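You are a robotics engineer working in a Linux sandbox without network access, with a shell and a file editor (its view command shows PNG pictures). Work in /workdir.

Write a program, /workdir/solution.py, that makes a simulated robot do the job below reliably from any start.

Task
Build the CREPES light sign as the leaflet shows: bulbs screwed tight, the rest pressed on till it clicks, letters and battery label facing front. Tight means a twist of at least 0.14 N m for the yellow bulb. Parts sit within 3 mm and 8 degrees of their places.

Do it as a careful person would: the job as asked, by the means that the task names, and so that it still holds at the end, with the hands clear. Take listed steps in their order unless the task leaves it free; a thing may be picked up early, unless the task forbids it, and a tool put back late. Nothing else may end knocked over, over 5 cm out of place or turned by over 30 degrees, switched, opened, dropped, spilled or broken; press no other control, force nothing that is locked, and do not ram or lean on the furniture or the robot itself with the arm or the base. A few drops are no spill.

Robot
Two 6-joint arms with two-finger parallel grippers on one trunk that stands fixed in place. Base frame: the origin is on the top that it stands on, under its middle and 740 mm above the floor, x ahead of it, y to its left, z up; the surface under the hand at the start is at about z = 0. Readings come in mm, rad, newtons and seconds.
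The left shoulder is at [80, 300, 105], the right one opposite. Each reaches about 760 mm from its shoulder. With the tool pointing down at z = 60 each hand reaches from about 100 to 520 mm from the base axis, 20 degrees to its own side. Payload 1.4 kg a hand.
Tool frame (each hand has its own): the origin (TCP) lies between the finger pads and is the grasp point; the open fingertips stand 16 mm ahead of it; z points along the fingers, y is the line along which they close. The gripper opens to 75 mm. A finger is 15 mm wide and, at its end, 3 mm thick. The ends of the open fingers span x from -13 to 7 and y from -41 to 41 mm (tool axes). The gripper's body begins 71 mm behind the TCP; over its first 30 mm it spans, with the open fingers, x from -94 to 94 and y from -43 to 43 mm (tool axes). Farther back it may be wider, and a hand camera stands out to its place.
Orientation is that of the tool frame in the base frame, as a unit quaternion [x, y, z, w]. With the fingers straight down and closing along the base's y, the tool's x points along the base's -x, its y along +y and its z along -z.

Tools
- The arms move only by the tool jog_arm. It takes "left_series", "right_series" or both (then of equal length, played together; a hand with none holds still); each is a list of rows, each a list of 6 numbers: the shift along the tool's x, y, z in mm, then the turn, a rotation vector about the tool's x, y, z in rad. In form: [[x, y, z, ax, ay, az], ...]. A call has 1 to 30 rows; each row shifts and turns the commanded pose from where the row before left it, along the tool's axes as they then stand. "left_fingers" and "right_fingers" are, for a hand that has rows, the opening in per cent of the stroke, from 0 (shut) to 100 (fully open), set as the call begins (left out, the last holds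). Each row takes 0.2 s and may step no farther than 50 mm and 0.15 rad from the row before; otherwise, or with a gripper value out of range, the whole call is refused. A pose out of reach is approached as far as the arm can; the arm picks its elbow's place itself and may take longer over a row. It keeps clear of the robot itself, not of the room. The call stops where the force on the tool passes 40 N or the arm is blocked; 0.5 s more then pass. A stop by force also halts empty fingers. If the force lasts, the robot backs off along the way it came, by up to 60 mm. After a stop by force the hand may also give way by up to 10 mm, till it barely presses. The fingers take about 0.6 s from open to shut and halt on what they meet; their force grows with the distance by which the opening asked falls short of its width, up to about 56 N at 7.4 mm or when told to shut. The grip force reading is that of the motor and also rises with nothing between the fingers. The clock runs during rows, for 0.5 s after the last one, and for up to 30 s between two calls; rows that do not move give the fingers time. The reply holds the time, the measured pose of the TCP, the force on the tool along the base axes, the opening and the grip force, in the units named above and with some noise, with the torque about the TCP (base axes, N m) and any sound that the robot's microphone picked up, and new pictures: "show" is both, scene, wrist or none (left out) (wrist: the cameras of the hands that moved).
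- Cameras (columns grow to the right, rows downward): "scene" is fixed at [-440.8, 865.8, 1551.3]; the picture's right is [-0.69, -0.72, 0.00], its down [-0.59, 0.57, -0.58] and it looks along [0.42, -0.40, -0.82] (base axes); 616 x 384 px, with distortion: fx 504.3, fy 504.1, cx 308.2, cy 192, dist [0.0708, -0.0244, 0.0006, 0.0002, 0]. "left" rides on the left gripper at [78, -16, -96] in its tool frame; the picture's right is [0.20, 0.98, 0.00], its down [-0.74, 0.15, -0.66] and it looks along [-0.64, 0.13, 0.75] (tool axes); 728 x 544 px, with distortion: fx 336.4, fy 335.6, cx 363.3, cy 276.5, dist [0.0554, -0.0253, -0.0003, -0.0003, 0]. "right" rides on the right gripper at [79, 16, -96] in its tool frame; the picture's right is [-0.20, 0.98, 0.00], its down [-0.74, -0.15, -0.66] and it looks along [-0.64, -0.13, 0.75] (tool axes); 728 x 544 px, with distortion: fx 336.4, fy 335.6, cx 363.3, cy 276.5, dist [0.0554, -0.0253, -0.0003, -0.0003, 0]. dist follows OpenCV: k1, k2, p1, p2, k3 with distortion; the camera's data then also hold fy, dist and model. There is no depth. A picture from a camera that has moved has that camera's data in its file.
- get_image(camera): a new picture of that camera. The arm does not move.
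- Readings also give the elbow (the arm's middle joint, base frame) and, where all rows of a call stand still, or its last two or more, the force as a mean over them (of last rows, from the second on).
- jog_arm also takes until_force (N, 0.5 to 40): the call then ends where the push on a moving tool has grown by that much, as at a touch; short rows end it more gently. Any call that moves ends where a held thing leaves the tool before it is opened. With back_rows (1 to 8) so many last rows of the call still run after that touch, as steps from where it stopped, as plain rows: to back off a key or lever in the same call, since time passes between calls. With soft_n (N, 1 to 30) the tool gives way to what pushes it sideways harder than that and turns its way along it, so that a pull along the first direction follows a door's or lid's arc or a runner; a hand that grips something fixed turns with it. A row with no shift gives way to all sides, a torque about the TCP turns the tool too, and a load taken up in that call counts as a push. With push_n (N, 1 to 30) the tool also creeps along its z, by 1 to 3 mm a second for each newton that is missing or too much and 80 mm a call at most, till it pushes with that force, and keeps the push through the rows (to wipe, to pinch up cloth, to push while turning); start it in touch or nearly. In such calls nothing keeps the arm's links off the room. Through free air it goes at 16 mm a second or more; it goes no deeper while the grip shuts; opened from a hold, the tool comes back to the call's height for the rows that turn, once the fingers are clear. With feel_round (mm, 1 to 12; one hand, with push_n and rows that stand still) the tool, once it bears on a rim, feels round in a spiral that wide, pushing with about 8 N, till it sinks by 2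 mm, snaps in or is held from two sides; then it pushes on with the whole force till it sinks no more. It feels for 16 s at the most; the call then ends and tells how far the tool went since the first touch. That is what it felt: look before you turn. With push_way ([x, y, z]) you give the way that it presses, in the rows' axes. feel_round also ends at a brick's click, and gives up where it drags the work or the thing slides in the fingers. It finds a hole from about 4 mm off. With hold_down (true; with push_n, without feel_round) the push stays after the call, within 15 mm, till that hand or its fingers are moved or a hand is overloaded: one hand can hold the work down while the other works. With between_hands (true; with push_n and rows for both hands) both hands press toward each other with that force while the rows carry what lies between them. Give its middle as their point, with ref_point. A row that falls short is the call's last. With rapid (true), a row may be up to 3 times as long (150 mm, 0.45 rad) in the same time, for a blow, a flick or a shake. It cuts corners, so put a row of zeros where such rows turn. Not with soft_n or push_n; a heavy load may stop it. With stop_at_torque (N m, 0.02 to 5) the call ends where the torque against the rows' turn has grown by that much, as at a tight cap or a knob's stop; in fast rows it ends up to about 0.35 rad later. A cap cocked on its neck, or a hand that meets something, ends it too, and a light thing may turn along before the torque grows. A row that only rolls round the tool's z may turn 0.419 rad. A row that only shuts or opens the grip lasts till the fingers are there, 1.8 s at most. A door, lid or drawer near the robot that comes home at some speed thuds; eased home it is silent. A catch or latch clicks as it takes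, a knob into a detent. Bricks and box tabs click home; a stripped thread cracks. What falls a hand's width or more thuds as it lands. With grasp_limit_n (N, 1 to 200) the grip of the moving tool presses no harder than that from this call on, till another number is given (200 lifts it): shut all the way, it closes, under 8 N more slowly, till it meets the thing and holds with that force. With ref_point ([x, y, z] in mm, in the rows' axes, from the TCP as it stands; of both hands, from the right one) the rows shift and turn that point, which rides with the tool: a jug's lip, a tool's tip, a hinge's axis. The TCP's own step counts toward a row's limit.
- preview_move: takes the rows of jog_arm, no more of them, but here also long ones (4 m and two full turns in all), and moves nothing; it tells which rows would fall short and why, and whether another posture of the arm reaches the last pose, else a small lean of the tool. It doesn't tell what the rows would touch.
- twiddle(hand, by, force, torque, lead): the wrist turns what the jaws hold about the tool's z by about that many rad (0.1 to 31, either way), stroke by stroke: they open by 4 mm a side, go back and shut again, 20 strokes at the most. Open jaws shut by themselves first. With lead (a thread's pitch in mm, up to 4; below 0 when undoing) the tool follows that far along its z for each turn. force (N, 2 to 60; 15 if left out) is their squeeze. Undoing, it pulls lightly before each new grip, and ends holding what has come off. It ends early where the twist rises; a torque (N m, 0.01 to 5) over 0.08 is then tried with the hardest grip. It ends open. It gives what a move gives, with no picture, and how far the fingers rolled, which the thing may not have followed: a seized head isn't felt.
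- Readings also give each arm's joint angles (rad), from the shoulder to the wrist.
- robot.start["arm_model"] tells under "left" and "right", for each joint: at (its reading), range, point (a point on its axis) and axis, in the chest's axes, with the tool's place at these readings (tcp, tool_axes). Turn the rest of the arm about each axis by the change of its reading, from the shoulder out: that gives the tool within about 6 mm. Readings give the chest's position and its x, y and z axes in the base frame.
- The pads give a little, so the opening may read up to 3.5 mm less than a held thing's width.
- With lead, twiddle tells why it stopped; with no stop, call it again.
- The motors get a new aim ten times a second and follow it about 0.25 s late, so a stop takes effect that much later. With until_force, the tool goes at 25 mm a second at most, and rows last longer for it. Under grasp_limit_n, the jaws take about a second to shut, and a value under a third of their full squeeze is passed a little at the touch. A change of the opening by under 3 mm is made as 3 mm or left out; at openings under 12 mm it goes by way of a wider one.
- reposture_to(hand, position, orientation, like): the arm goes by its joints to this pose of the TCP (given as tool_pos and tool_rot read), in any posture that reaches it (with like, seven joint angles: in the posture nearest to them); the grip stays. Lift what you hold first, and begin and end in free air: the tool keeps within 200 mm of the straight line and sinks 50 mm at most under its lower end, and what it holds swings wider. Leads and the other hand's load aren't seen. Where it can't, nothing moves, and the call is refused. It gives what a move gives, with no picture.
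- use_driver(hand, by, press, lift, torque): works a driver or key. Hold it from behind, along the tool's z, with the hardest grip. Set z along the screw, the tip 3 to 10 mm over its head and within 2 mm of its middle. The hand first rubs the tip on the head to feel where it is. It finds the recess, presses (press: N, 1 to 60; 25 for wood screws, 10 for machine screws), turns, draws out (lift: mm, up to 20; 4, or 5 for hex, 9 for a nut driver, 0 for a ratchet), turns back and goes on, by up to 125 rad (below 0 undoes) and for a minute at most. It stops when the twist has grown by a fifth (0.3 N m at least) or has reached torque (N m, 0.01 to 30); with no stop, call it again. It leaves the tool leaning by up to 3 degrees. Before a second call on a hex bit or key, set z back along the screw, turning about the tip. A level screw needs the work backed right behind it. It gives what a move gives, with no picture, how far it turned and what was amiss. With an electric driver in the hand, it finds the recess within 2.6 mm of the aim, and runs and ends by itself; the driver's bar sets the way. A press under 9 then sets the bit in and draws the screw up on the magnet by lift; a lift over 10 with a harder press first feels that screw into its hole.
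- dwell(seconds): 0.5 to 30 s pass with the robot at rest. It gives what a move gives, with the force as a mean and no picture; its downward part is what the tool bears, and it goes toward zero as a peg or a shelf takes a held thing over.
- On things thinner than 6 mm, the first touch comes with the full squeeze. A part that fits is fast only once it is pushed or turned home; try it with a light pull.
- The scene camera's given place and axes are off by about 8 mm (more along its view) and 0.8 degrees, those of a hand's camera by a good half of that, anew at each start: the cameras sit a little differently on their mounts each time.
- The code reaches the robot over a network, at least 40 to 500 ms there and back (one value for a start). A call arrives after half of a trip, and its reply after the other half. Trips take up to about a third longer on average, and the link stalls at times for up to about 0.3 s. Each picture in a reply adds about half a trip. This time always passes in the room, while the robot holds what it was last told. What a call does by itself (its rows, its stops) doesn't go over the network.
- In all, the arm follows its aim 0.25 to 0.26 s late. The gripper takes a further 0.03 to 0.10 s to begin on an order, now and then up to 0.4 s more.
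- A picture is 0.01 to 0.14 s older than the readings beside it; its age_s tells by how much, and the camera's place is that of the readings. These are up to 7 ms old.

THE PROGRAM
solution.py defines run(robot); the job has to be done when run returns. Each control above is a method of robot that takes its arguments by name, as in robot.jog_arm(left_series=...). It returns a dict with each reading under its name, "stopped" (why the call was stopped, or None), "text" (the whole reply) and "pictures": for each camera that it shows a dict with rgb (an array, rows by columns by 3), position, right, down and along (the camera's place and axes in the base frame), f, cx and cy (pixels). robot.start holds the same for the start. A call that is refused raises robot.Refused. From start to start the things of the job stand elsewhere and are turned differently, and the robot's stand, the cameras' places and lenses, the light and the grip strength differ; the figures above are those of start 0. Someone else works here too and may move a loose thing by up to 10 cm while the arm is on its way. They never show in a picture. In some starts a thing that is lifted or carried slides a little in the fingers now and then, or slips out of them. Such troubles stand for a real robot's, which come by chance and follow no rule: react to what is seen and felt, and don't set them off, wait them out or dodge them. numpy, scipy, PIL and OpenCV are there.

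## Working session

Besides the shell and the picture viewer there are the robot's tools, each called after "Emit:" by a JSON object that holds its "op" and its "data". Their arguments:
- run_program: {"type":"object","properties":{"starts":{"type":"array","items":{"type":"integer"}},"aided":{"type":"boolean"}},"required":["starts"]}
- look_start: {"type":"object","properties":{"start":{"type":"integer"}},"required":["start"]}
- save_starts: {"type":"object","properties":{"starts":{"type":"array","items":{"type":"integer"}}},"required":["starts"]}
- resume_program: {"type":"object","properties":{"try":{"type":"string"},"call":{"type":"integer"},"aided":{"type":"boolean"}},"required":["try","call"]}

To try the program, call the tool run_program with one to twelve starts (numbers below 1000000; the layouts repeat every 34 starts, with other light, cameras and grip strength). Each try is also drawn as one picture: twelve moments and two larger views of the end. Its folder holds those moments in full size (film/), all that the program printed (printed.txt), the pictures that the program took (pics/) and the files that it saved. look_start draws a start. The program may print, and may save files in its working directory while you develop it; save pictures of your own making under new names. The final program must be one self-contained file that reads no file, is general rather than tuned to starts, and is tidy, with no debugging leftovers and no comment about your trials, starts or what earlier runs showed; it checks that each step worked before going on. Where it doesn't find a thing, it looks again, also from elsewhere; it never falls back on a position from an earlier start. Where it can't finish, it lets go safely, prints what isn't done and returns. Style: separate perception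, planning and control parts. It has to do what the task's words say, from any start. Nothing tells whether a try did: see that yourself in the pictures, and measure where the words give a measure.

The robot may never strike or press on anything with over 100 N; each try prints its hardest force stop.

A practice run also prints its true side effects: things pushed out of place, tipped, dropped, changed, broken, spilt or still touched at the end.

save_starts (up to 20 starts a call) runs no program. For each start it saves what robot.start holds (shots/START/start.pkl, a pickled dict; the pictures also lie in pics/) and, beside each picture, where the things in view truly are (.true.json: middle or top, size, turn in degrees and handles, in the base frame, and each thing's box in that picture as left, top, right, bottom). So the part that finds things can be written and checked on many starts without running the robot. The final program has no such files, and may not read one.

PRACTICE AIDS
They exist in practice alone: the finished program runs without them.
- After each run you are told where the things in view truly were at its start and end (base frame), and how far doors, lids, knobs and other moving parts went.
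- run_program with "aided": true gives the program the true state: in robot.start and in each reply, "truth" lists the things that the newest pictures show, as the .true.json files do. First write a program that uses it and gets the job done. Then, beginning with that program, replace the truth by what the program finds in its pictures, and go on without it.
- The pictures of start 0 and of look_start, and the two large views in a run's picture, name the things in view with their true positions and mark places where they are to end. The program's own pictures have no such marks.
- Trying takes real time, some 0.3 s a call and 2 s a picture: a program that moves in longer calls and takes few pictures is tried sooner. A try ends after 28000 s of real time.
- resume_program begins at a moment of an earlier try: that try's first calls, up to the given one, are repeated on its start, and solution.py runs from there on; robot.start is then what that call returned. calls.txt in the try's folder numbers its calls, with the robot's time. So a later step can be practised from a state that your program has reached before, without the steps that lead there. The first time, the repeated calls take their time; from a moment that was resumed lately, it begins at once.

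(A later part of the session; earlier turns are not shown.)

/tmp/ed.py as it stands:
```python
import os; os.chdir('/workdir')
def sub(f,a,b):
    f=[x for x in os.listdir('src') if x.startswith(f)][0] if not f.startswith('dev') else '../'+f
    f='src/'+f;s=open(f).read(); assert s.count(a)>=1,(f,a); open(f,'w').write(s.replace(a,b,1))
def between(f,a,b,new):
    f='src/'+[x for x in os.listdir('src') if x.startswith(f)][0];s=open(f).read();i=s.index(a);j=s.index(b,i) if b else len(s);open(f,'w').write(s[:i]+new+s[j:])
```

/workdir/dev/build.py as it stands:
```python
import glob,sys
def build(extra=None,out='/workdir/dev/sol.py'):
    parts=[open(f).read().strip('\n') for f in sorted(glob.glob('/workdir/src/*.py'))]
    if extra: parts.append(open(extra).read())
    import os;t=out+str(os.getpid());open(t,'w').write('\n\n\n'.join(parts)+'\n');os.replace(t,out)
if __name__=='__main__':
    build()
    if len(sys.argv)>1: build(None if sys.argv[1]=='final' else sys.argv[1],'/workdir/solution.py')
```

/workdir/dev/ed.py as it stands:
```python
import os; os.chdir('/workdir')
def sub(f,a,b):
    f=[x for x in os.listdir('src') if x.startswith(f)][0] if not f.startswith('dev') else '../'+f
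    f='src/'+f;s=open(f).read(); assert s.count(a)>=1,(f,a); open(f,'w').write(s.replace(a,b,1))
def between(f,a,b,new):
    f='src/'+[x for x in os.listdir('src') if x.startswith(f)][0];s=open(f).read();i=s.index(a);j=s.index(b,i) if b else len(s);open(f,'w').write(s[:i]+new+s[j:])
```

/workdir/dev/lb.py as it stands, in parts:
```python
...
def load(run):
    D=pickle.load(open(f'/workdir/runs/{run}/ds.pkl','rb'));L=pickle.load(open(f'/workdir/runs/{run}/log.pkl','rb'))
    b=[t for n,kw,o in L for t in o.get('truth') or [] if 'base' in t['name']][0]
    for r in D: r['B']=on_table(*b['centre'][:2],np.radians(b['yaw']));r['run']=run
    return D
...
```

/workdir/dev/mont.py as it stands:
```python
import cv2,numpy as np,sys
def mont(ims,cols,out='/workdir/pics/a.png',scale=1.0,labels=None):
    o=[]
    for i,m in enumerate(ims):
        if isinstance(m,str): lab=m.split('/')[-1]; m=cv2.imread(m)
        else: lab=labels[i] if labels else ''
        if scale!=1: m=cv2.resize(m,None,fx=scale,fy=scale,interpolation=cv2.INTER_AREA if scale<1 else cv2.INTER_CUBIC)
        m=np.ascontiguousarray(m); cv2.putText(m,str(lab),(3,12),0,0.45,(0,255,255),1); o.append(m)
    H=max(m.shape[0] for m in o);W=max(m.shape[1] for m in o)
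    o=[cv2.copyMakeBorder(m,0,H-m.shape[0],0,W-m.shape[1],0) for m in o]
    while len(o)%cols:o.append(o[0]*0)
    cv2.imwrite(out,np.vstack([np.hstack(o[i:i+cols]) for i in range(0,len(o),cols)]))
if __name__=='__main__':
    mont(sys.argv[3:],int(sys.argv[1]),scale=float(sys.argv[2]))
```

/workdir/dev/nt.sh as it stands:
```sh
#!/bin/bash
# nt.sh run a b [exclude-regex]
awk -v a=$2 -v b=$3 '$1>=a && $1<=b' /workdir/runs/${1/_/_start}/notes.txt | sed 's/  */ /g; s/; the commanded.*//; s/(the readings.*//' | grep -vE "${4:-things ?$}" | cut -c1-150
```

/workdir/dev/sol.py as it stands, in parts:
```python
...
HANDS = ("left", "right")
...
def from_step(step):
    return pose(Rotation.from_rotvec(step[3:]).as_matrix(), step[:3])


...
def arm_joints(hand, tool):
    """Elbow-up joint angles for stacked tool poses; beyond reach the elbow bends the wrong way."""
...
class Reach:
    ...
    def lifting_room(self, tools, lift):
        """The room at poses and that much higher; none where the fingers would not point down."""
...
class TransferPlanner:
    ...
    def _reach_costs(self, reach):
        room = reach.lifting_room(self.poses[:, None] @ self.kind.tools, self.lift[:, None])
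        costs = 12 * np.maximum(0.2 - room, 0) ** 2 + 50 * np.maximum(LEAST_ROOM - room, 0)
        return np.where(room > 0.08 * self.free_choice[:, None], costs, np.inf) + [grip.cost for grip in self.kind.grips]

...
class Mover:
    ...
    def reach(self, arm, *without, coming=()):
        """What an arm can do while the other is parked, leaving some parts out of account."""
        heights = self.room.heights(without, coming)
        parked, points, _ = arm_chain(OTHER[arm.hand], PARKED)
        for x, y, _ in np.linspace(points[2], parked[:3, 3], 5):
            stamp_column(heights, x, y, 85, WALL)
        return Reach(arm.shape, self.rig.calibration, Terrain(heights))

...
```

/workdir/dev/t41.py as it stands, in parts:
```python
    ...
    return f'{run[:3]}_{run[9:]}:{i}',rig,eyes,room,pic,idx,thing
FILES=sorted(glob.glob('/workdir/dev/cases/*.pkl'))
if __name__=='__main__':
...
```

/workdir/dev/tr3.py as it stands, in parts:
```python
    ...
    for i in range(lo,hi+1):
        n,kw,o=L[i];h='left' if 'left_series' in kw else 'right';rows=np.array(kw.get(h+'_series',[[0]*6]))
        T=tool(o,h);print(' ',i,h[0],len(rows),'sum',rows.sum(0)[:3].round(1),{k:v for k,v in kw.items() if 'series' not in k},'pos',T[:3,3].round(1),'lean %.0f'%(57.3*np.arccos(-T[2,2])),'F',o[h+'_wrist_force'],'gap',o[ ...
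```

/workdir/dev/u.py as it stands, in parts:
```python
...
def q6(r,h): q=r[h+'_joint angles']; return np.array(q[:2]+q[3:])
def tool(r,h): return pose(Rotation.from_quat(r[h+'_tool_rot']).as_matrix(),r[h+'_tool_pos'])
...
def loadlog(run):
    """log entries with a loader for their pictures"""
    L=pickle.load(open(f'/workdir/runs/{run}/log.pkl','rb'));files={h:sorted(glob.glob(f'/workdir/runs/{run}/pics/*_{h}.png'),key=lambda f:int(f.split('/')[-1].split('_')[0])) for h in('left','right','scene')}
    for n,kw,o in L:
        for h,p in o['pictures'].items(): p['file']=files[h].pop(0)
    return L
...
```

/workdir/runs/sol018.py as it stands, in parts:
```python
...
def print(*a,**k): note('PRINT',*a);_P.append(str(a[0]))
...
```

```bash
cd /workdir; grep 108:503 /tmp/a0 /tmp/a1; cat dev/v_drop.py; python3 - <<'E'
import sys; sys.path.insert(0,'/workdir/dev')
from ed import *
sub('65','''        room = reach.lifting_room(self.poses[:, None] @ self.kind.tools, self.lift[:, None])
''','''        room = np.concatenate([reach.lifting_room(self.poses[some, None] @ self.kind.tools, self.lift[some, None])
                               for some in np.array_split(np.arange(len(self.poses)), 1 + len(self.poses) // 400)])
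''')
E
f(){ echo "== $1"; dev/nt.sh 018_$1 $2 $3 "head pan" | cut -c1-210; }; f 112 336 349; f 112 388 398; f 116 283 291; f 116 387 395; f 120 160 166; f 120 214 226; f 114 331 337
```

```text
/tmp/a0:018_108:503    S right w20 cost 0.32 lean 60 clear 2 -> [ 260. -260.    0.] rest 1 lean 30 18.9s
def variant(robot):
    global CAP,MOSTP,MOST_MOVES
    CAP,MOSTP,MOST_MOVES=2700,70,12
    rnd=np.random.default_rng(int(robot.start['left_tool_pos'][0]*10));done=set();old=Job.deliver;oldfill=Job.fill;cur={}
    def fill(s,seat): cur['seat']=seat;oldfill(s,seat)
    def deliver(s,station,target,lift):
        h=s.mover.hold;seat=cur.get('seat')
        if lift and seat and not h.thing.kind.round and seat.kind==h.thing.kind.name and seat not in done and (station.seat or rnd.random()<.35):
            reach=s.mover.reach(h.arm,h.thing);B=s.rig.calibration.base
            for k in range(600):
                p=carry(B,[rnd.uniform(-220,220),rnd.uniform(-95,90),0]);f=pose(turn(2,rnd.uniform(-1,1))@(target if k%2 else h.pose)[:3,:3]);P=carry(f,h.thing.kind.shell)
                f=shift(*(p-P.mean(0))[:2],rnd.uniform(75,150)-P[:,2].min())@f;t=h.tool_for(f)
                if reach.room(t)>.05 and reach.clearance(t,STROKE,carry(h.in_tool,h.thing.kind.shell))>14:
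                    done.add(seat);s.mover.carry_over(f,lift,0.);h.arm.jog([h.arm.aim]*5,STROKE,look=True)
                    note('LET FALL',_lie(h.thing.kind,h.pose),'on base',carry(inverse(B),p).round())
                    h.thing.pose,h.thing.dropped,s.mover.hold=h.pose,True,None;s.room.lose(h.thing);raise Setback('let fall')
        old(s,station,target,lift)
    Job.deliver,Job.fill=deliver,fill
== 112
336 999s held [ 0.6 0.4 -0. 0.1 0.2 0.2] gap 19.20 11 0.63/124 0.63/123
336 999s seat [ 5.4 -0. 54.7 -0.2 -5.5 -0.5] 0.68/103 moved [ 0.8 -0.7 1. ] 
338 1004s held [ 0.5 0.3 -0.1 0.1 0.1 0.3] gap 19.20 64 0.50/73 0.48/64
338 1004s seat [-5.1 1. 13.6 0.5 0.6 -0.3] 0.80/136 moved [2.9 0.3 1.6] 
339 1007s held [ 0.5 0.3 -0.2 0.1 0.1 0.3] gap 19.20 11 0.50/72 0.51/74
339 1007s seat [-2.2 0.4 14.6 0. 0.1 -0. ] 0.80/137 moved [3.2 0.4 1.8] 
340 1010s held [ 0.4 0.4 -0. 0.2 0.1 0.3] gap 19.20 11 0.50/81 0.51/83
341 1012s WAIT 0.77/121
341 1012s seat [ 6.1 1. 18.6 0. -1.4 0.2] 0.77/119 moved [ 3.9 -0.4 1.6] 
342 1014s held [0.4 0.4 0. 0.2 0.1 0.3] gap 19.20 11 0.47/81 0.51/85
343 1017s WAIT 0.72/114
343 1017s seat [10.6 -0.7 13. -0.4 -1.6 -0. ] 0.74/118 moved [4.3 0. 2.8] 
344 1019s RESUME
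344 1019s PRINT letter 5 (E): a move was cut short: something is in the way
345 1020s FORCE [-8.9, 8.9, -13.6] rise
346 1021s held [0.6 0.3 0. 0.1 0.2 0.2] gap 19.20 11 0.61/120 0.62/121
347 1024s REPLY left hand out of reach, approached as far as the arm can: row 2 (row 2: joint 4 at its end (1 is at the shoulder); short by 22.0 mm an
347 1024s PRINT E: a move was cut short: left hand out of reach, approached as far as the arm can
348 1027s RESUME
348 1027s held [ 0.9 0.3 -0.5 0. -0. -0. ] gap 19.20 11 0.58/123 0.60/126
== 112
388 1120s took 19.60 [-0.5 0. -1.6 0. -0.3 0. ] F [1.1, 0.2, 0.1]
389 1126s held [-0. 0.7 -0. 0.4 0. 0.3] gap 19.60 11 0.48/97 0.55/99
389 1126s seat [ 6.6 1.9 55.2 0.1 -3.7 0.2] 0.24/4 moved [0. 0. 0.] 
391 1130s held [ 0.1 0.6 -0. 0.4 -0. 0.4] gap 19.60 11 0.54/57 0.62/65
391 1130s seat [-1.2 1.5 13.6 0.3 -0. -0.1] 0.79/63 moved [ 0.5 -0.1 1.4] 
392 1132s held [-0.8 0.8 0.8 0.5 -1.3 0.3] gap 19.60 11 0.64/68 0.63/67
392 1132s seat [ 2.6 -0.1 15. 0.1 -1.2 -0.2] 0.79/58 moved [0.6 0.3 1.4] 
393 1135s held [-0.9 0.8 0.7 0.6 -1.3 0.5] gap 19.60 11 0.56/63 0.61/66
393 1135s seat [-1.6 -1. 15.8 -0.2 -0. -0.1] 0.77/65 moved [1.6 0.8 1.9] 
394 1137s held [-0.9 0.8 0.7 0.4 -1.1 0.2] gap 19.60 11 0.57/67 0.62/70
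394 1137s seat [ 3.2 -0.5 19.4 -0.1 -0.8 0.2] 0.86/59 moved [1.8 1. 1.8] 
395 1139s held [ 0.2 0.6 -0.2 0.4 -0.2 0.4] gap 19.60 11 0.57/59 0.61/62
395 1139s seat [-5.2 1. 11.9 0.4 1.6 -0.2] 0.73/69 moved [1.5 0.7 1.7] 
396 1142s held [-0.8 0.8 0.7 0.6 -1.4 0.4] gap 19.60 11 0.62/66 0.61/62
396 1142s seat [ 2.5 0.7 13.4 0.1 -1. 0. ] 0.78/60 moved [0.7 0.5 1.3] 
396 1142s PRINT letter 6 (S): the S could not be lined up
398 1144s held [-1.4 0.4 -0.9 0.4 0.2 0.4] gap 19.60 11 0.56/114 0.69/129
== 116
285 934s took 19.60 [-0.3 0. 0.5 -0. -0.2 0. ] F [-1.5, -0.2, 2.0]
287 942s held SLID [-6.2 -0.1 10.1 1.4 11.6 0.6] gap 19.80 11 0.25/38 0.72/127
287 942s seat [ 9. 8.8 40.9 6.4 -10.5 -1. ] 0.77/248 moved [ 0.7 -0.9 -0.4] 
289 946s RESUME
289 946s PRINT letter 1 (C): a move was cut short: something is in the way
291 948s held [ 0. 0.1 0.1 -0. -0. -0.4] gap 19.80 1 0.72/126 0.72/126
== 116
388 1349s sight P 0.80 141 [-0.7 -0.6 0.3 -0.7 -0.2 1. ]
390 1352s took 19.60 [-0.5 -0. 0.2 -0. 0.1 -0. ] F [-0.6, -0.4, -0.4]
391 1357s held [ 2.2 -0.3 1.2 -0.3 -3.4 0.1] gap 19.60 1 0.73/136 0.73/136
391 1357s seat [-10.4 1.8 54.4 3.6 6.8 0.8] 0.87/160 moved [ 1.7 1.2 -0.9] 
393 1361s RESUME
393 1361s PRINT letter 4 (P): a move was cut short: something is in the way
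395 1363s held SLID [ 4.4 -0.4 6.4 -0.1 -4.5 0. ] gap 19.60 11 0.46/84 0.88/161
== 120
160 505s turn 28.00 46 5 deg True tq [0.13, 0.29, 0.01] F [-0.1, -0.7, -1.2] gf 29.6
161 507s seat 0.82/753 moved [ 0.4 -0.4 1.8] 
161 507s bulb left 1.36 0.96/69 
161 507s DONE bulb 3
161 507s PLAN bulb 4 [ 498. -414. 37.] r/0>[218. 30. 42.]u cpu 0.6
163 515s sight bulb 0.88 68 [-17.1 2.8 -4.1 0.1 0.2 0.3]
164 517s WAIT 0.88/68
164 517s sight bulb 0.88 68 [-16.9 2.7 -4. 0. -0. 0.3]
164 517s PRINT bulb 4: the bulb does not lie as was thought
164 517s PLAN bulb 4 [ 508. -401. 37.] r/8>[218. 30. 42.]u cpu 0.5
165 519s sight bulb 0.84 65 [ 1.9 0.8 -3.5 -0.1 0.2 -0. ]
166 522s WAIT 0.84/65
166 522s sight bulb 0.87 66 [ 1.8 0.9 -3.4 0.1 0.2 -0. ]
== 120
216 667s took 49.50 [ 0.2 0. -1. -0. -0. 0. ] F [-0.5, -0.4, 0.5]
217 674s held [ 1.2 0.2 1.8 -0. -0.1 -0.3] gap 49.50 11 0.52/158 0.52/157
220 678s put
220 678s PLAN knob [ 430. -300. 10.] cpu 0.9
222 690s look 300.00 ('right', [389.0, -130.0, 344.0])
222 690s things
222 690s PRINT knob: no way was found to bring the knob to its place
222 690s PLAN knob [ 430. -300. 10.] cpu 7.7
222 690s DRAG knob [ 430. -300. 10.] True right [-78. 140. 0.] 0 cpu 0.4
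224 706s sight knob 0.81 108 [-4. 10.7 -2.6 -0.1 0. 0.1]
225 709s WAIT 0.81/108
225 709s sight knob 0.79 107 [-4.2 10.7 -2.5 -0.1 0.1 0.1]
226 716s FORCE [3.6, -5.8, 20.8] drag
== 114
331 1081s put
331 1081s PLAN letter 2 (R) [320. 379. 13.] l/70>[ 300. -240. 0.]u r/14>[278. -22. 62.]u cpu 10.4
332 1094s sight R 0.83 179 [ 1.2 0.7 -1.2 0.1 0. 0.2]
335 1100s took 44.80 [ 0.2 0. 1. 0. -0.1 0. ] F [2.4, -1.3, 3.1]
335 1100s PRINT letter 2 (R): no free way for the left arm
337 1104s held [ 1.3 0.3 0.9 0.5 0.6 -0.8] gap 44.80 1 0.78/191 0.78/191
```

```bash
cd /workdir; cat src/82*.py; cd dev; cat > tr4.py <<'E'
from u import *
for a in sys.argv[1:]:
    r,c=a.split(':');run=r.replace('_','_start');L=pickle.load(open(f'/workdir/runs/{run}/log.pkl','rb'));lo,hi=map(int,c.split('-'));print(a)
    aim={h:tool(L[0][2],h) for h in HANDS}
    for i in range(1,hi+1):
        n,kw,o=L[i];h='left' if 'left_series' in kw else 'right'
        for row in kw[h+'_series']: aim[h]=aim[h]@from_step(np.array(row,float))
        if o['stopped'] or any('out of reach' in k for k in o): aim[h]=tool(o,h)
        if i>=lo: q=q6(o,h);print(' ',i,h[0],len(kw[h+'_series']),'q',q,'aim-q deg',(57.3*(arm_joints(h,aim[h])-q)).round(1),'F',o[h+'_wrist_force'],'T',o[h+'_torque'])
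E
python3 tr4.py 018_112:336-345 018_112:391-396 018_116:287-290 018_116:391-394
```

```text
# ----------------------------------------------------------------------------------------------
# Control: pressing parts home
# ----------------------------------------------------------------------------------------------

PUSHES = (18.0, 26.0, 33.0)
# Where to try a part that does not go in, in mm along and across the camera's line of sight.
NUDGES = ((0.0, 0.0), (1.6, 0.0), (-1.6, 0.0), (0.0, 1.6), (0.0, -1.6), (3.2, 0.0), (-3.2, 0.0))


class BaseAstray(Setback):
    """The sign's base is not where it was."""


class Fitter:
    """Lines a held part up with its seat on the base, lowers it and presses it till it clicks."""

    def __init__(self, mover):
        self.mover, self.rig, self.eyes, self.room = mover, mover.rig, mover.eyes, mover.room

    def sight_base(self, picture, seat):
        """A picture and its fit of the base; while that is not as expected, the arm may be swaying and looks again."""
        hold, known, last = self.mover.hold, self.rig.calibration.base @ seat.frame, None
        others = [(thing.kind.model, thing.pose) for thing in self.room.things if thing.seat]
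        others += [(hold.thing.kind.model, hold.pose)] if hold else []
        for looks_left in (3, 2, 1, 0):
            fit = self.eyes.measure_base(picture, others)
            seen = picture.camera @ fit.seen_from @ seat.frame
            steady = apart(known, seen)[0] < 4.0 or last is not None and apart(last, seen)[0] < 1.0
            if fit.shown <= 40 or fit.support > 0.45 and steady or not looks_left:
                return picture, fit
            picture, last = self.eyes.picture(picture.arm, wait=True), seen

    def locate(self, picture, seat):
        """A picture and a seat's pose as it shows it; if it shows too little of the base, as it is known."""
        calibration = self.rig.calibration
        picture, fit = self.sight_base(picture, seat)
        if fit.support < 0.3 and fit.shown > 40:
            raise BaseAstray("the base is not where it was")
        distance, angle = apart(calibration.base @ seat.frame, picture.camera @ fit.seen_from @ seat.frame)
        if fit.support < 0.45 or fit.count < 25 or angle > 0.06:
            return picture, calibration.base @ seat.frame
        if distance > 8.0:
            calibration.release_base()
        self.eyes.learn(picture, fit)
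        self.room.follow_base()
        return picture, picture.camera @ fit.seen_from @ seat.frame

    def goal(self, seat):
        """Looks at the held part and its seat; returns the pose that the part is to have there."""
        hold = self.mover.hold
        picture = self.eyes.picture(hold.arm)
        self.mover.regard(picture)
        _, goal = self.locate(picture, seat)
        if hold.thing.kind.round:
            goal = goal @ pose(turn(2, heading(inverse(goal) @ hold.pose)))
        reach, tool = self.mover.reach(hold.arm, hold.thing), hold.tool_for(goal)
        if reach.room(tool) < -0.04 or reach.clearance(tool, hold.grip.width) < -5.0:
            raise Setback(f"the {hold.thing.kind.name} has slid too far in the fingers")
        return goal

    def approach(self, seat, target, lift):
        """Carries the held part to its seat, with a halt to look on the way down; returns its pose there."""
        self.mover.carry_over(target, lift, seat.lead + 11.0, 32.0)
        goal = self.goal(seat)
        self.mover.carry_over(goal, 0.0, seat.lead + 11.0)
        return goal

    def align(self, seat, descent, goal):
        """Brings the held part just over its seat by eye; returns the pose that it is to have there."""
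        hold = self.mover.hold
        for count in range(6):
            self.mover.checked(descent.hover(hold.tool_for(shift(0, 0, seat.lead + 4.0) @ goal)))
            goal = self.goal(seat)
            error, leeway = to_step(inverse(goal) @ hold.pose), 1.0 + 0.3 * count
            if np.hypot(*error[:2]) < 0.6 * leeway and norm(error[3:]) < 0.016 * leeway:
                return goal
        raise Setback(f"the {hold.thing.kind.name} could not be lined up")

    def entries(self, seat, goal, depth, within):
        """Lowers the held part till it is that near its goal, trying round it; yields the descent each time it is."""
        hold = self.mover.hold
        descent = Descent(hold.arm, hold.tool_for(goal))
        for along, across in NUDGES:
            goal = self.align(seat, descent, goal)
            sight = unit((goal - hold.arm.tool @ hold.arm.mount)[:3, 3] * [1, 1, 0])
            nudged = shift(*along * sight + across * np.cross(UP, sight)) @ goal
            if along or across:
                self.mover.checked(descent.hover(hold.tool_for(shift(0, 0, seat.lead + 4.0) @ nudged), look=False))
            self.mover.checked(descent.sink(hold.tool_for(shift(0, 0, -depth) @ nudged)))
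            if (hold.pose - goal)[2, 3] < within and norm((hold.pose - nudged)[:2, 3]) < 6.0:
                yield descent, goal
            self.mover.checked(descent.sink(hold.tool_for(shift(0, 0, seat.lead + 8.0) @ nudged)))

    def press_home(self, seat, goal):
        """Presses the held part, which hangs over its seat, till it clicks, and lets go of it."""
        hold, self.rig.heard = self.mover.hold, ""
        for descent, goal in self.entries(seat, goal, 0.0, 0.55 * seat.lead):
            tool = shift(0, 0, (goal - hold.pose)[2, 3]) @ hold.arm.tool
            for force in PUSHES:
                if self.rig.clicked or descent.bear(tool, (tool @ hold.in_tool)[:3, 3], force):
                    break
            descent.bear(tool, goal[:3, 3], 0.0)
            if self.rig.clicked:
                hold.thing.seated = True
                self.mover.let_go(goal, opening_for(hold.grip.width, True), seat)
                return
            self.mover.checked()
        raise Setback(f"the {hold.thing.kind.name} did not click home")
018_112:336-345
  336 l 23 q [ 0.79  0.71  0.57  1.28  1.57 -0.  ] aim-q deg [ 0.2  0.6 -1.   0.7  0.1 -0.2] F [-2.1, 1.5, -2.0] T [-0.01, -0.02, 0.01]
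  337 l 4 q [0.79 0.8  0.53 1.32 1.58 0.  ] aim-q deg [ 0.1  1.7 -3.2  2.  -0.1  0.1] F [-1.6, 1.8, -1.9] T [-0.01, -0.04, -0.01]
  338 l 6 q [0.79 0.8  0.56 1.32 1.58 0.01] aim-q deg [ 0.1 -0.1 -0.1 -0.5 -0.1 -0.1] F [2.4, -3.0, -0.1] T [0.01, 0.03, -0.04]
  339 l 6 q [0.78 0.82 0.52 1.33 1.57 0.01] aim-q deg [ 0.1  0.6 -1.4  0.1  0.  -0.1] F [1.6, -2.2, 1.0] T [0.01, 0.05, 0.0]
  340 l 6 q [0.78 0.84 0.46 1.33 1.58 0.01] aim-q deg [ 0.2  0.4 -0.4  0.8 -0.1 -0.2] F [-2.6, 2.5, -1.7] T [-0.06, -0.02, -0.01]
  341 l 6 q [0.78 0.84 0.46 1.33 1.57 0.01] aim-q deg [ 0.2  0.3 -0.3  0.9 -0.  -0.2] F [-2.2, 0.9, -0.7] T [-0.01, -0.03, 0.02]
  342 l 6 q [0.78 0.86 0.45 1.32 1.57 0.01] aim-q deg [ 0.3 -0.3  0.1  2.2  0.3 -0.1] F [2.3, -2.5, -0.7] T [-0.1, -0.08, 0.01]
  343 l 6 q [0.78 0.86 0.45 1.32 1.57 0.01] aim-q deg [ 0.3 -0.3 -0.   2.2  0.3 -0.1] F [0.8, -2.8, 0.8] T [-0.08, -0.05, -0.01]
  344 l 6 q [0.78 0.86 0.43 1.32 1.57 0.01] aim-q deg [ 0.2 -0.3  0.4  3.7  0.2 -0.2] F [1.4, -1.5, -0.7] T [-0.17, -0.16, 0.01]
  345 l 3 q [0.78 0.87 0.32 1.34 1.58 0.01] aim-q deg [ 0.2  0.3 -4.9  6.8 -0.1 -0.2] F [-8.9, 8.9, -13.6] T [-0.23, -0.22, 0.05]
018_112:391-396
  391 l 5 q [0.79 0.79 0.66 0.97 1.59 0.  ] aim-q deg [-0.2  1.8 -4.1 -0.9 -0.  -0.1] F [2.2, -2.8, 0.2] T [0.04, 0.01, 0.02]
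  392 l 5 q [0.79 0.8  0.63 0.99 1.59 0.  ] aim-q deg [-0.3  2.  -4.5 -0.8 -0.2  0.1] F [2.2, -2.4, 1.5] T [0.02, 0.01, 0.0]
  393 l 5 q [0.79 0.84 0.54 1.06 1.59 0.01] aim-q deg [-0.2  3.2 -6.8  0.4 -0.  -0.2] F [-1.3, 0.5, -1.3] T [0.0, 0.02, -0.02]
  394 l 5 q [0.79 0.85 0.5  1.06 1.59 0.01] aim-q deg [-0.2  3.9 -7.4  1.4  0.  -0.1] F [-2.2, 2.2, -1.8] T [-0.03, 0.0, 0.01]
  395 l 5 q [0.79 0.85 0.53 1.06 1.59 0.  ] aim-q deg [-0.3  3.4 -7.3  0.6 -0.1  0.1] F [1.8, -1.9, -0.1] T [-0.02, 0.02, 0.02]
  396 l 5 q [0.79 0.82 0.59 1.01 1.59 0.01] aim-q deg [-0.3  2.5 -5.5 -0.4 -0.3 -0.1] F [2.4, -3.0, 1.2] T [0.0, 0.06, 0.01]
018_116:287-290
  287 l 16 q [0.01 0.44 1.14 1.48 1.24 1.61] aim-q deg [ 0.8 -0.7  0.7 -0.  -0.8  0.1] F [2.4, -0.2, 0.4] T [0.03, 0.02, -0.02]
  288 l 5 q [0.09 0.45 1.13 1.48 1.42 1.71] aim-q deg [ 0.7 -0.6  0.9  0.1 -0.2 -0.1] F [-2.5, 0.3, -1.8] T [-0.01, 0.01, -0.02]
  289 l 6 q [0.09 0.55 1.02 1.53 1.43 1.71] aim-q deg [ 0.8 -0.6  0.5  0.2 -0.7 -0.3] F [3.1, -0.4, 0.5] T [0.01, -0.01, 0.03]
  290 l 3 q [0.09 0.44 1.03 1.48 1.43 1.71] aim-q deg [ 0.8 -1.1  1.3 -0.4 -0.6 -0.1] F [-0.7, -1.3, -0.9] T [0.0, -0.02, 0.03]
018_116:391-394
  391 r 19 q [ 0.59  0.76  0.55  1.35  1.05 -0.87] aim-q deg [ 0.1  0.1  0.4 -0.4 -0.   0.3] F [-0.2, 0.4, -0.2] T [-0.01, -0.01, -0.01]
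  392 r 4 q [ 0.6   0.78  0.63  1.32  1.11 -0.87] aim-q deg [ 0.3  0.1 -0.6 -0.   0.5  0.3] F [3.1, 2.1, 0.5] T [0.02, 0.02, -0.03]
  393 r 7 q [ 0.61  0.95  0.3   1.48  1.12 -0.85] aim-q deg [ 0.1  2.6 -3.7  4.2  0.6 -0.4] F [-2.6, -2.1, 7.3] T [-0.21, 0.04, -0.03]
  394 r 3 q [ 0.61  0.83  0.41  1.43  1.13 -0.86] aim-q deg [ 0.1  0.1 -0.1 -0.3  0.2 -0.2] F [1.7, 0.4, -0.8] T [-0.03, 0.0, 0.01]
```

```bash
cd /workdir; ls; wc -l src/*.py; cat dev/w.py; cat dev/mk.sh
```

```text
dev
pics
runs
shots
solution.py
src
start0
    14 src/00_head.py
   163 src/10_geometry.py
   192 src/20_solids.py
   117 src/30_parts.py
   239 src/40_vision.py
    74 src/42_search.py
   110 src/45_calibration.py
   193 src/55_grips.py
   145 src/60_space.py
   136 src/65_transfers.py
   135 src/66_strokes.py
    55 src/67_views.py
   195 src/70_rig.py
   391 src/75_eyes.py
   142 src/78_room.py
   249 src/80_moves.py
   237 src/81_scout.py
   108 src/82_fitting.py
    74 src/85_screwing.py
   113 src/86_plans.py
   183 src/90_job.py
  3265 total
import sys,time,traceback,pickle,re,os,builtins
np.set_printoptions(precision=1,suppress=True,linewidth=200)
_D=np.array([1,1,1,57.3,57.3,57.3]);_N=[];_S={'i':0,'t':0}
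def note(*a): _N.append('%d %.0fs '%(_S['i'],_S['t'])+' '.join('%.2f'%x if isinstance(x,float) else str(x) for x in a))
_P=[];CAP=2300;MOSTP=24;_ST=[]
class Cap(BaseException): pass
def print(*a,**k): note('PRINT',*a);_P.append(str(a[0]))
class Rec:
    def __init__(s,robot): s.r=robot;s.start=robot.start;s.Refused=robot.Refused;s.log=[('start',{},s.slim(robot.start))]
    def slim(s,o): return {**o,'pictures':{h:{k:v for k,v in p.items() if k!='rgb'} for h,p in (o.get('pictures') or {}).items()}}
    def __getattr__(s,name):
        def f(**kw):
            if _S['t']>CAP or len(_P)>MOSTP: raise Cap
            o=getattr(s.r,name)(**kw);s.log.append((name,kw,s.slim(o)));_S.update(i=len(s.log)-1,t=o.get('time',0))
            extra=[l for l in o['text'].split('\n') if not re.match(r'(time|left_|right_|chest|\w+ joints allow|stops so far|truth)',l)]
            if extra: note('  REPLY',' | '.join(extra)[:260])
            return o
        return f
def hook(cls,name,after,before=None):
    old=getattr(cls,name)
    def new(self,*a,**k):
        b=before(self,*a,**k) if before else None
        r=old(self,*a,**k)
        try: after(self,r,b,*a,**k)
        except Exception as x: note('hook',name,repr(x))
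        return r
    setattr(cls,name,new)
def tru(rig,name,p):
    w={'bulb':'yellow'}.get(name,name if len(name)>1 else 'letter '+name.lower());T=[t for t in rig.reply.get('truth',[]) if w in t['name']]
    if not T: return ''
    t=min(T,key=lambda t:norm(np.array(t['centre'])-p));return 'TRUE %s yaw %s tilt %s'%(t['centre'],t['yaw'],t['tilt'])
hook(Scout,'look',lambda s,r,b,w,*a:note('look',w.distance,*[(p.arm.hand,p.camera[:3,3].round().tolist()) for p in r]))
hook(Eyes,'search_base',lambda s,f,b,p,*a:f and note('  base',p.arm.hand,f.support,f.count))
hook(Scout,'_study',lambda s,r,b,*a,**k:note('things',*['%s(%d,%d)%.1f%s'%(t.kind.name[:3],*t.middle[:2],t.credit,'' if nearest_rest(t.kind,t.pose)[0] is t.kind.rests[0] else '*') for t in s.room.things if t not in b]),lambda s,*a,**k:list(s.room.things))
hook(Strategist,'to_seat',lambda s,r,b,th,seat:note('PLAN',seat.name,r[0].middle.round(),*['%s/%d>%s%s'%(c.hand[0],57.3*np.arccos(-c.grip.tool[2,2].clip(-1,1)),c.target[:3,3].round(),'u' if c.target[2,2]>.9 else 'l') for c in r[1]],'cpu %.1f'%(time.process_time()-b)),lambda *a:time.process_time())
hook(Strategist,'aside',lambda s,c,b,t,p:note('ASIDE',t.kind.name,t.middle.round(),c and '%s>%s'%(c.hand[0],c.target[:3,3].round())))
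hook(Strategist,'drag',lambda s,d,b,t,*a:note('DRAG',t.kind.name,t.middle.round(),*a,d and '%s %s %d'%(d.hand,d.pull.round(),57.3*np.arccos(-d.tool[2,2])),'cpu %.1f'%(time.process_time()-b)),lambda *a:time.process_time())
hook(Eyes,'find_nearby',lambda s,r,b,p,k,g,*a:note('  sight',k.name,r[0].support,r[0].count,to_step(inverse(g)@p.camera@r[0].seen_from)*_D))
hook(Eyes,'find_held',lambda s,r,b,p,k,g,*a:note('  held','SLID' if r[1] else '',to_step(r[0]@inverse(g))*_D,'gap',p.gap,len(_S['fits']),*['%.2f/%d'%(f.support,f.count) for F in [_S.pop('fits')] for f in (F[0],max(F[-4:],key=lambda f:f.support))]))
hook(Eyes,'measure_held',lambda s,r,b,*a:_S.setdefault('fits',[]).append(r))
hook(Eyes,'read_label',lambda s,r,b,p,f:note('  label',None if r is None else (r[2,2].round(),(r[:3,1]@f[:3,1]).round())))
hook(Mover,'take',lambda s,r,b,t,tr:note('  took',s.hold.arm.gap,to_step(s.hold.in_tool@tr.grip.tool)*_D,'F',s.hold.arm.value('wrist_force')))
hook(Mover,'put_down',lambda s,r,b,t:note('  put'))
hook(Mover,'drag',lambda s,r,b,t,d:note('  dragged to',t.middle.round()))
hook(Rig,'shot',lambda s,r,b,h,w=False:w and note('  WAIT','%.2f/%d'%(_S['m'].support,_S['m'].count)))
def _loc(s,r,b,p,seat):
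    h=s.mover.hold;r=r[1]
    e=to_step(inverse(r@pose(turn(2,heading(inverse(r)@h.pose)*h.thing.kind.round)))@h.pose)*_D if h else ''
    note('  seat',e,'%.2f/%d'%(_S['m'].support,_S['m'].count),'moved',(inverse(b)@r)[:3,3],tru(s.rig,h.thing.kind.name,r[:3,3]) if h else '')
hook(Eyes,'measure',lambda s,r,*a,**k:_S.update(m=r));hook(Eyes,'measure_base',lambda s,r,*a,**k:_S.update(m=r));hook(Fitter,'locate',_loc,lambda s,p,seat:s.rig.calibration.base@seat.frame)
hook(Fitter,'align',lambda s,r,*a:_S.update(goal=r,mover=s.mover))
hook(Calibration,'release_base',lambda *a:note('BASE RELEASED'))
def _err(): h=_S['mover'].hold;return to_step(inverse(_S['goal'])@h.pose)*_D,h.arm.value('wrist_force')
hook(Descent,'sink',lambda s,r,b,t:note('  sink',*_err()))
hook(Descent,'bear',lambda s,r,b,t,p,f:note('  bear',f,*_err()))
hook(Screwer,'inspect',lambda s,r,b,a,t:note('  bulb left',r[1],'%.2f/%d'%(_S['m'].support,_S['m'].count),tru(s.rig,'bulb',t.middle)))
hook(Screwer,'turn',lambda s,r,b,a,st,p,sq,tw,**k:note('  turn',sq,len(st),'%.0f deg'%(57.3*r[0]),r[1],_S.get('tq')))
def _jog(s,r,b,ends,gap=None,look=False,**o):
    if 'stop_at_torque' in o: _S['tq']='tq %s F %s gf %s'%(s.value('torque'),s.value('wrist_force'),s.value('finger_force'))
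    elif norm(s.value('wrist_force'))>14 and not sys._getframe(2).f_code.co_name=='bear': note('  FORCE',s.value('wrist_force'),sys._getframe(2).f_code.co_name)
hook(Arm,'jog',_jog);hook(Arm,'resume',lambda *a:note('  RESUME'))
def _state(s):
    c=s.rig.calibration;return dict(i=_S['i'],values=c.values.copy(),spread=c.spread.copy(),mounts={h:a.mount for h,a in s.rig.arms.items()},things=[(t.kind.name,t.pose,t.seat is not None) for t in s.room.things],fallen=[k.name for k in s.room.fallen],ceiling=s.room.ceiling.copy(),fixtures=s.room.fixtures.copy(),accounted=s.room.accounted.copy())
hook(Scout,'look',lambda s,r,*a:s.room.fallen and _ST.append(_state(s)))
def _lie(k,f): return '%s %s tilt %.0f low %.0f%s'%(k.name,carry(f,k.model.middle).round(),57.3*np.arccos(f[2,2].clip(-1,1)),carry(f,k.shell)[:,2].min(),' ASKEW'*bool(lies_askew(k,f)))
hook(Eyes,'find_fallen',lambda s,r,b,p,t,k:note('  FALLEN',r is not None and _lie(t.kind,r),'was',_lie(t.kind,t.pose),tru(s.rig,t.kind.name,t.middle)))
hook(Eyes,'_identify_fallen',lambda s,r,b,p,k,c,n:note('  tumbled?',c.round(),r and _lie(k,r.pose)))
hook(Job,'fill',lambda s,r,b,seat:note('DONE' if seat not in s.open_seats() else 'FAILED',seat.name))
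_run=run
def run(robot):
    robot=Rec(robot);t0=time.time();note(os.getcwd())
    try:
        if 'variant' in globals(): variant(robot)
        _run(robot)
    except Cap: note('CAP');_P.append('CAP')
    except Exception: note(traceback.format_exc());builtins.print(traceback.format_exc()[-500:])
    finally:
        note('real',time.time()-t0,'cpu',time.process_time());builtins.print(_N[-1],len(_P),'prints, last:',_P[-1:])
        if type(robot.r).__name__!="Replay": pickle.dump(robot.log,open('log.pkl','wb'));pickle.dump(_ST,open('states.pkl','wb'));open('notes.txt','w').write('\n'.join(_N)+'\n')
#!/bin/bash
cd /workdir; cat dev/w.py $1 > /tmp/extra.py; python3 dev/build.py /tmp/extra.py; python3 -c "compile(open('solution.py').read(),'s','exec')"
```

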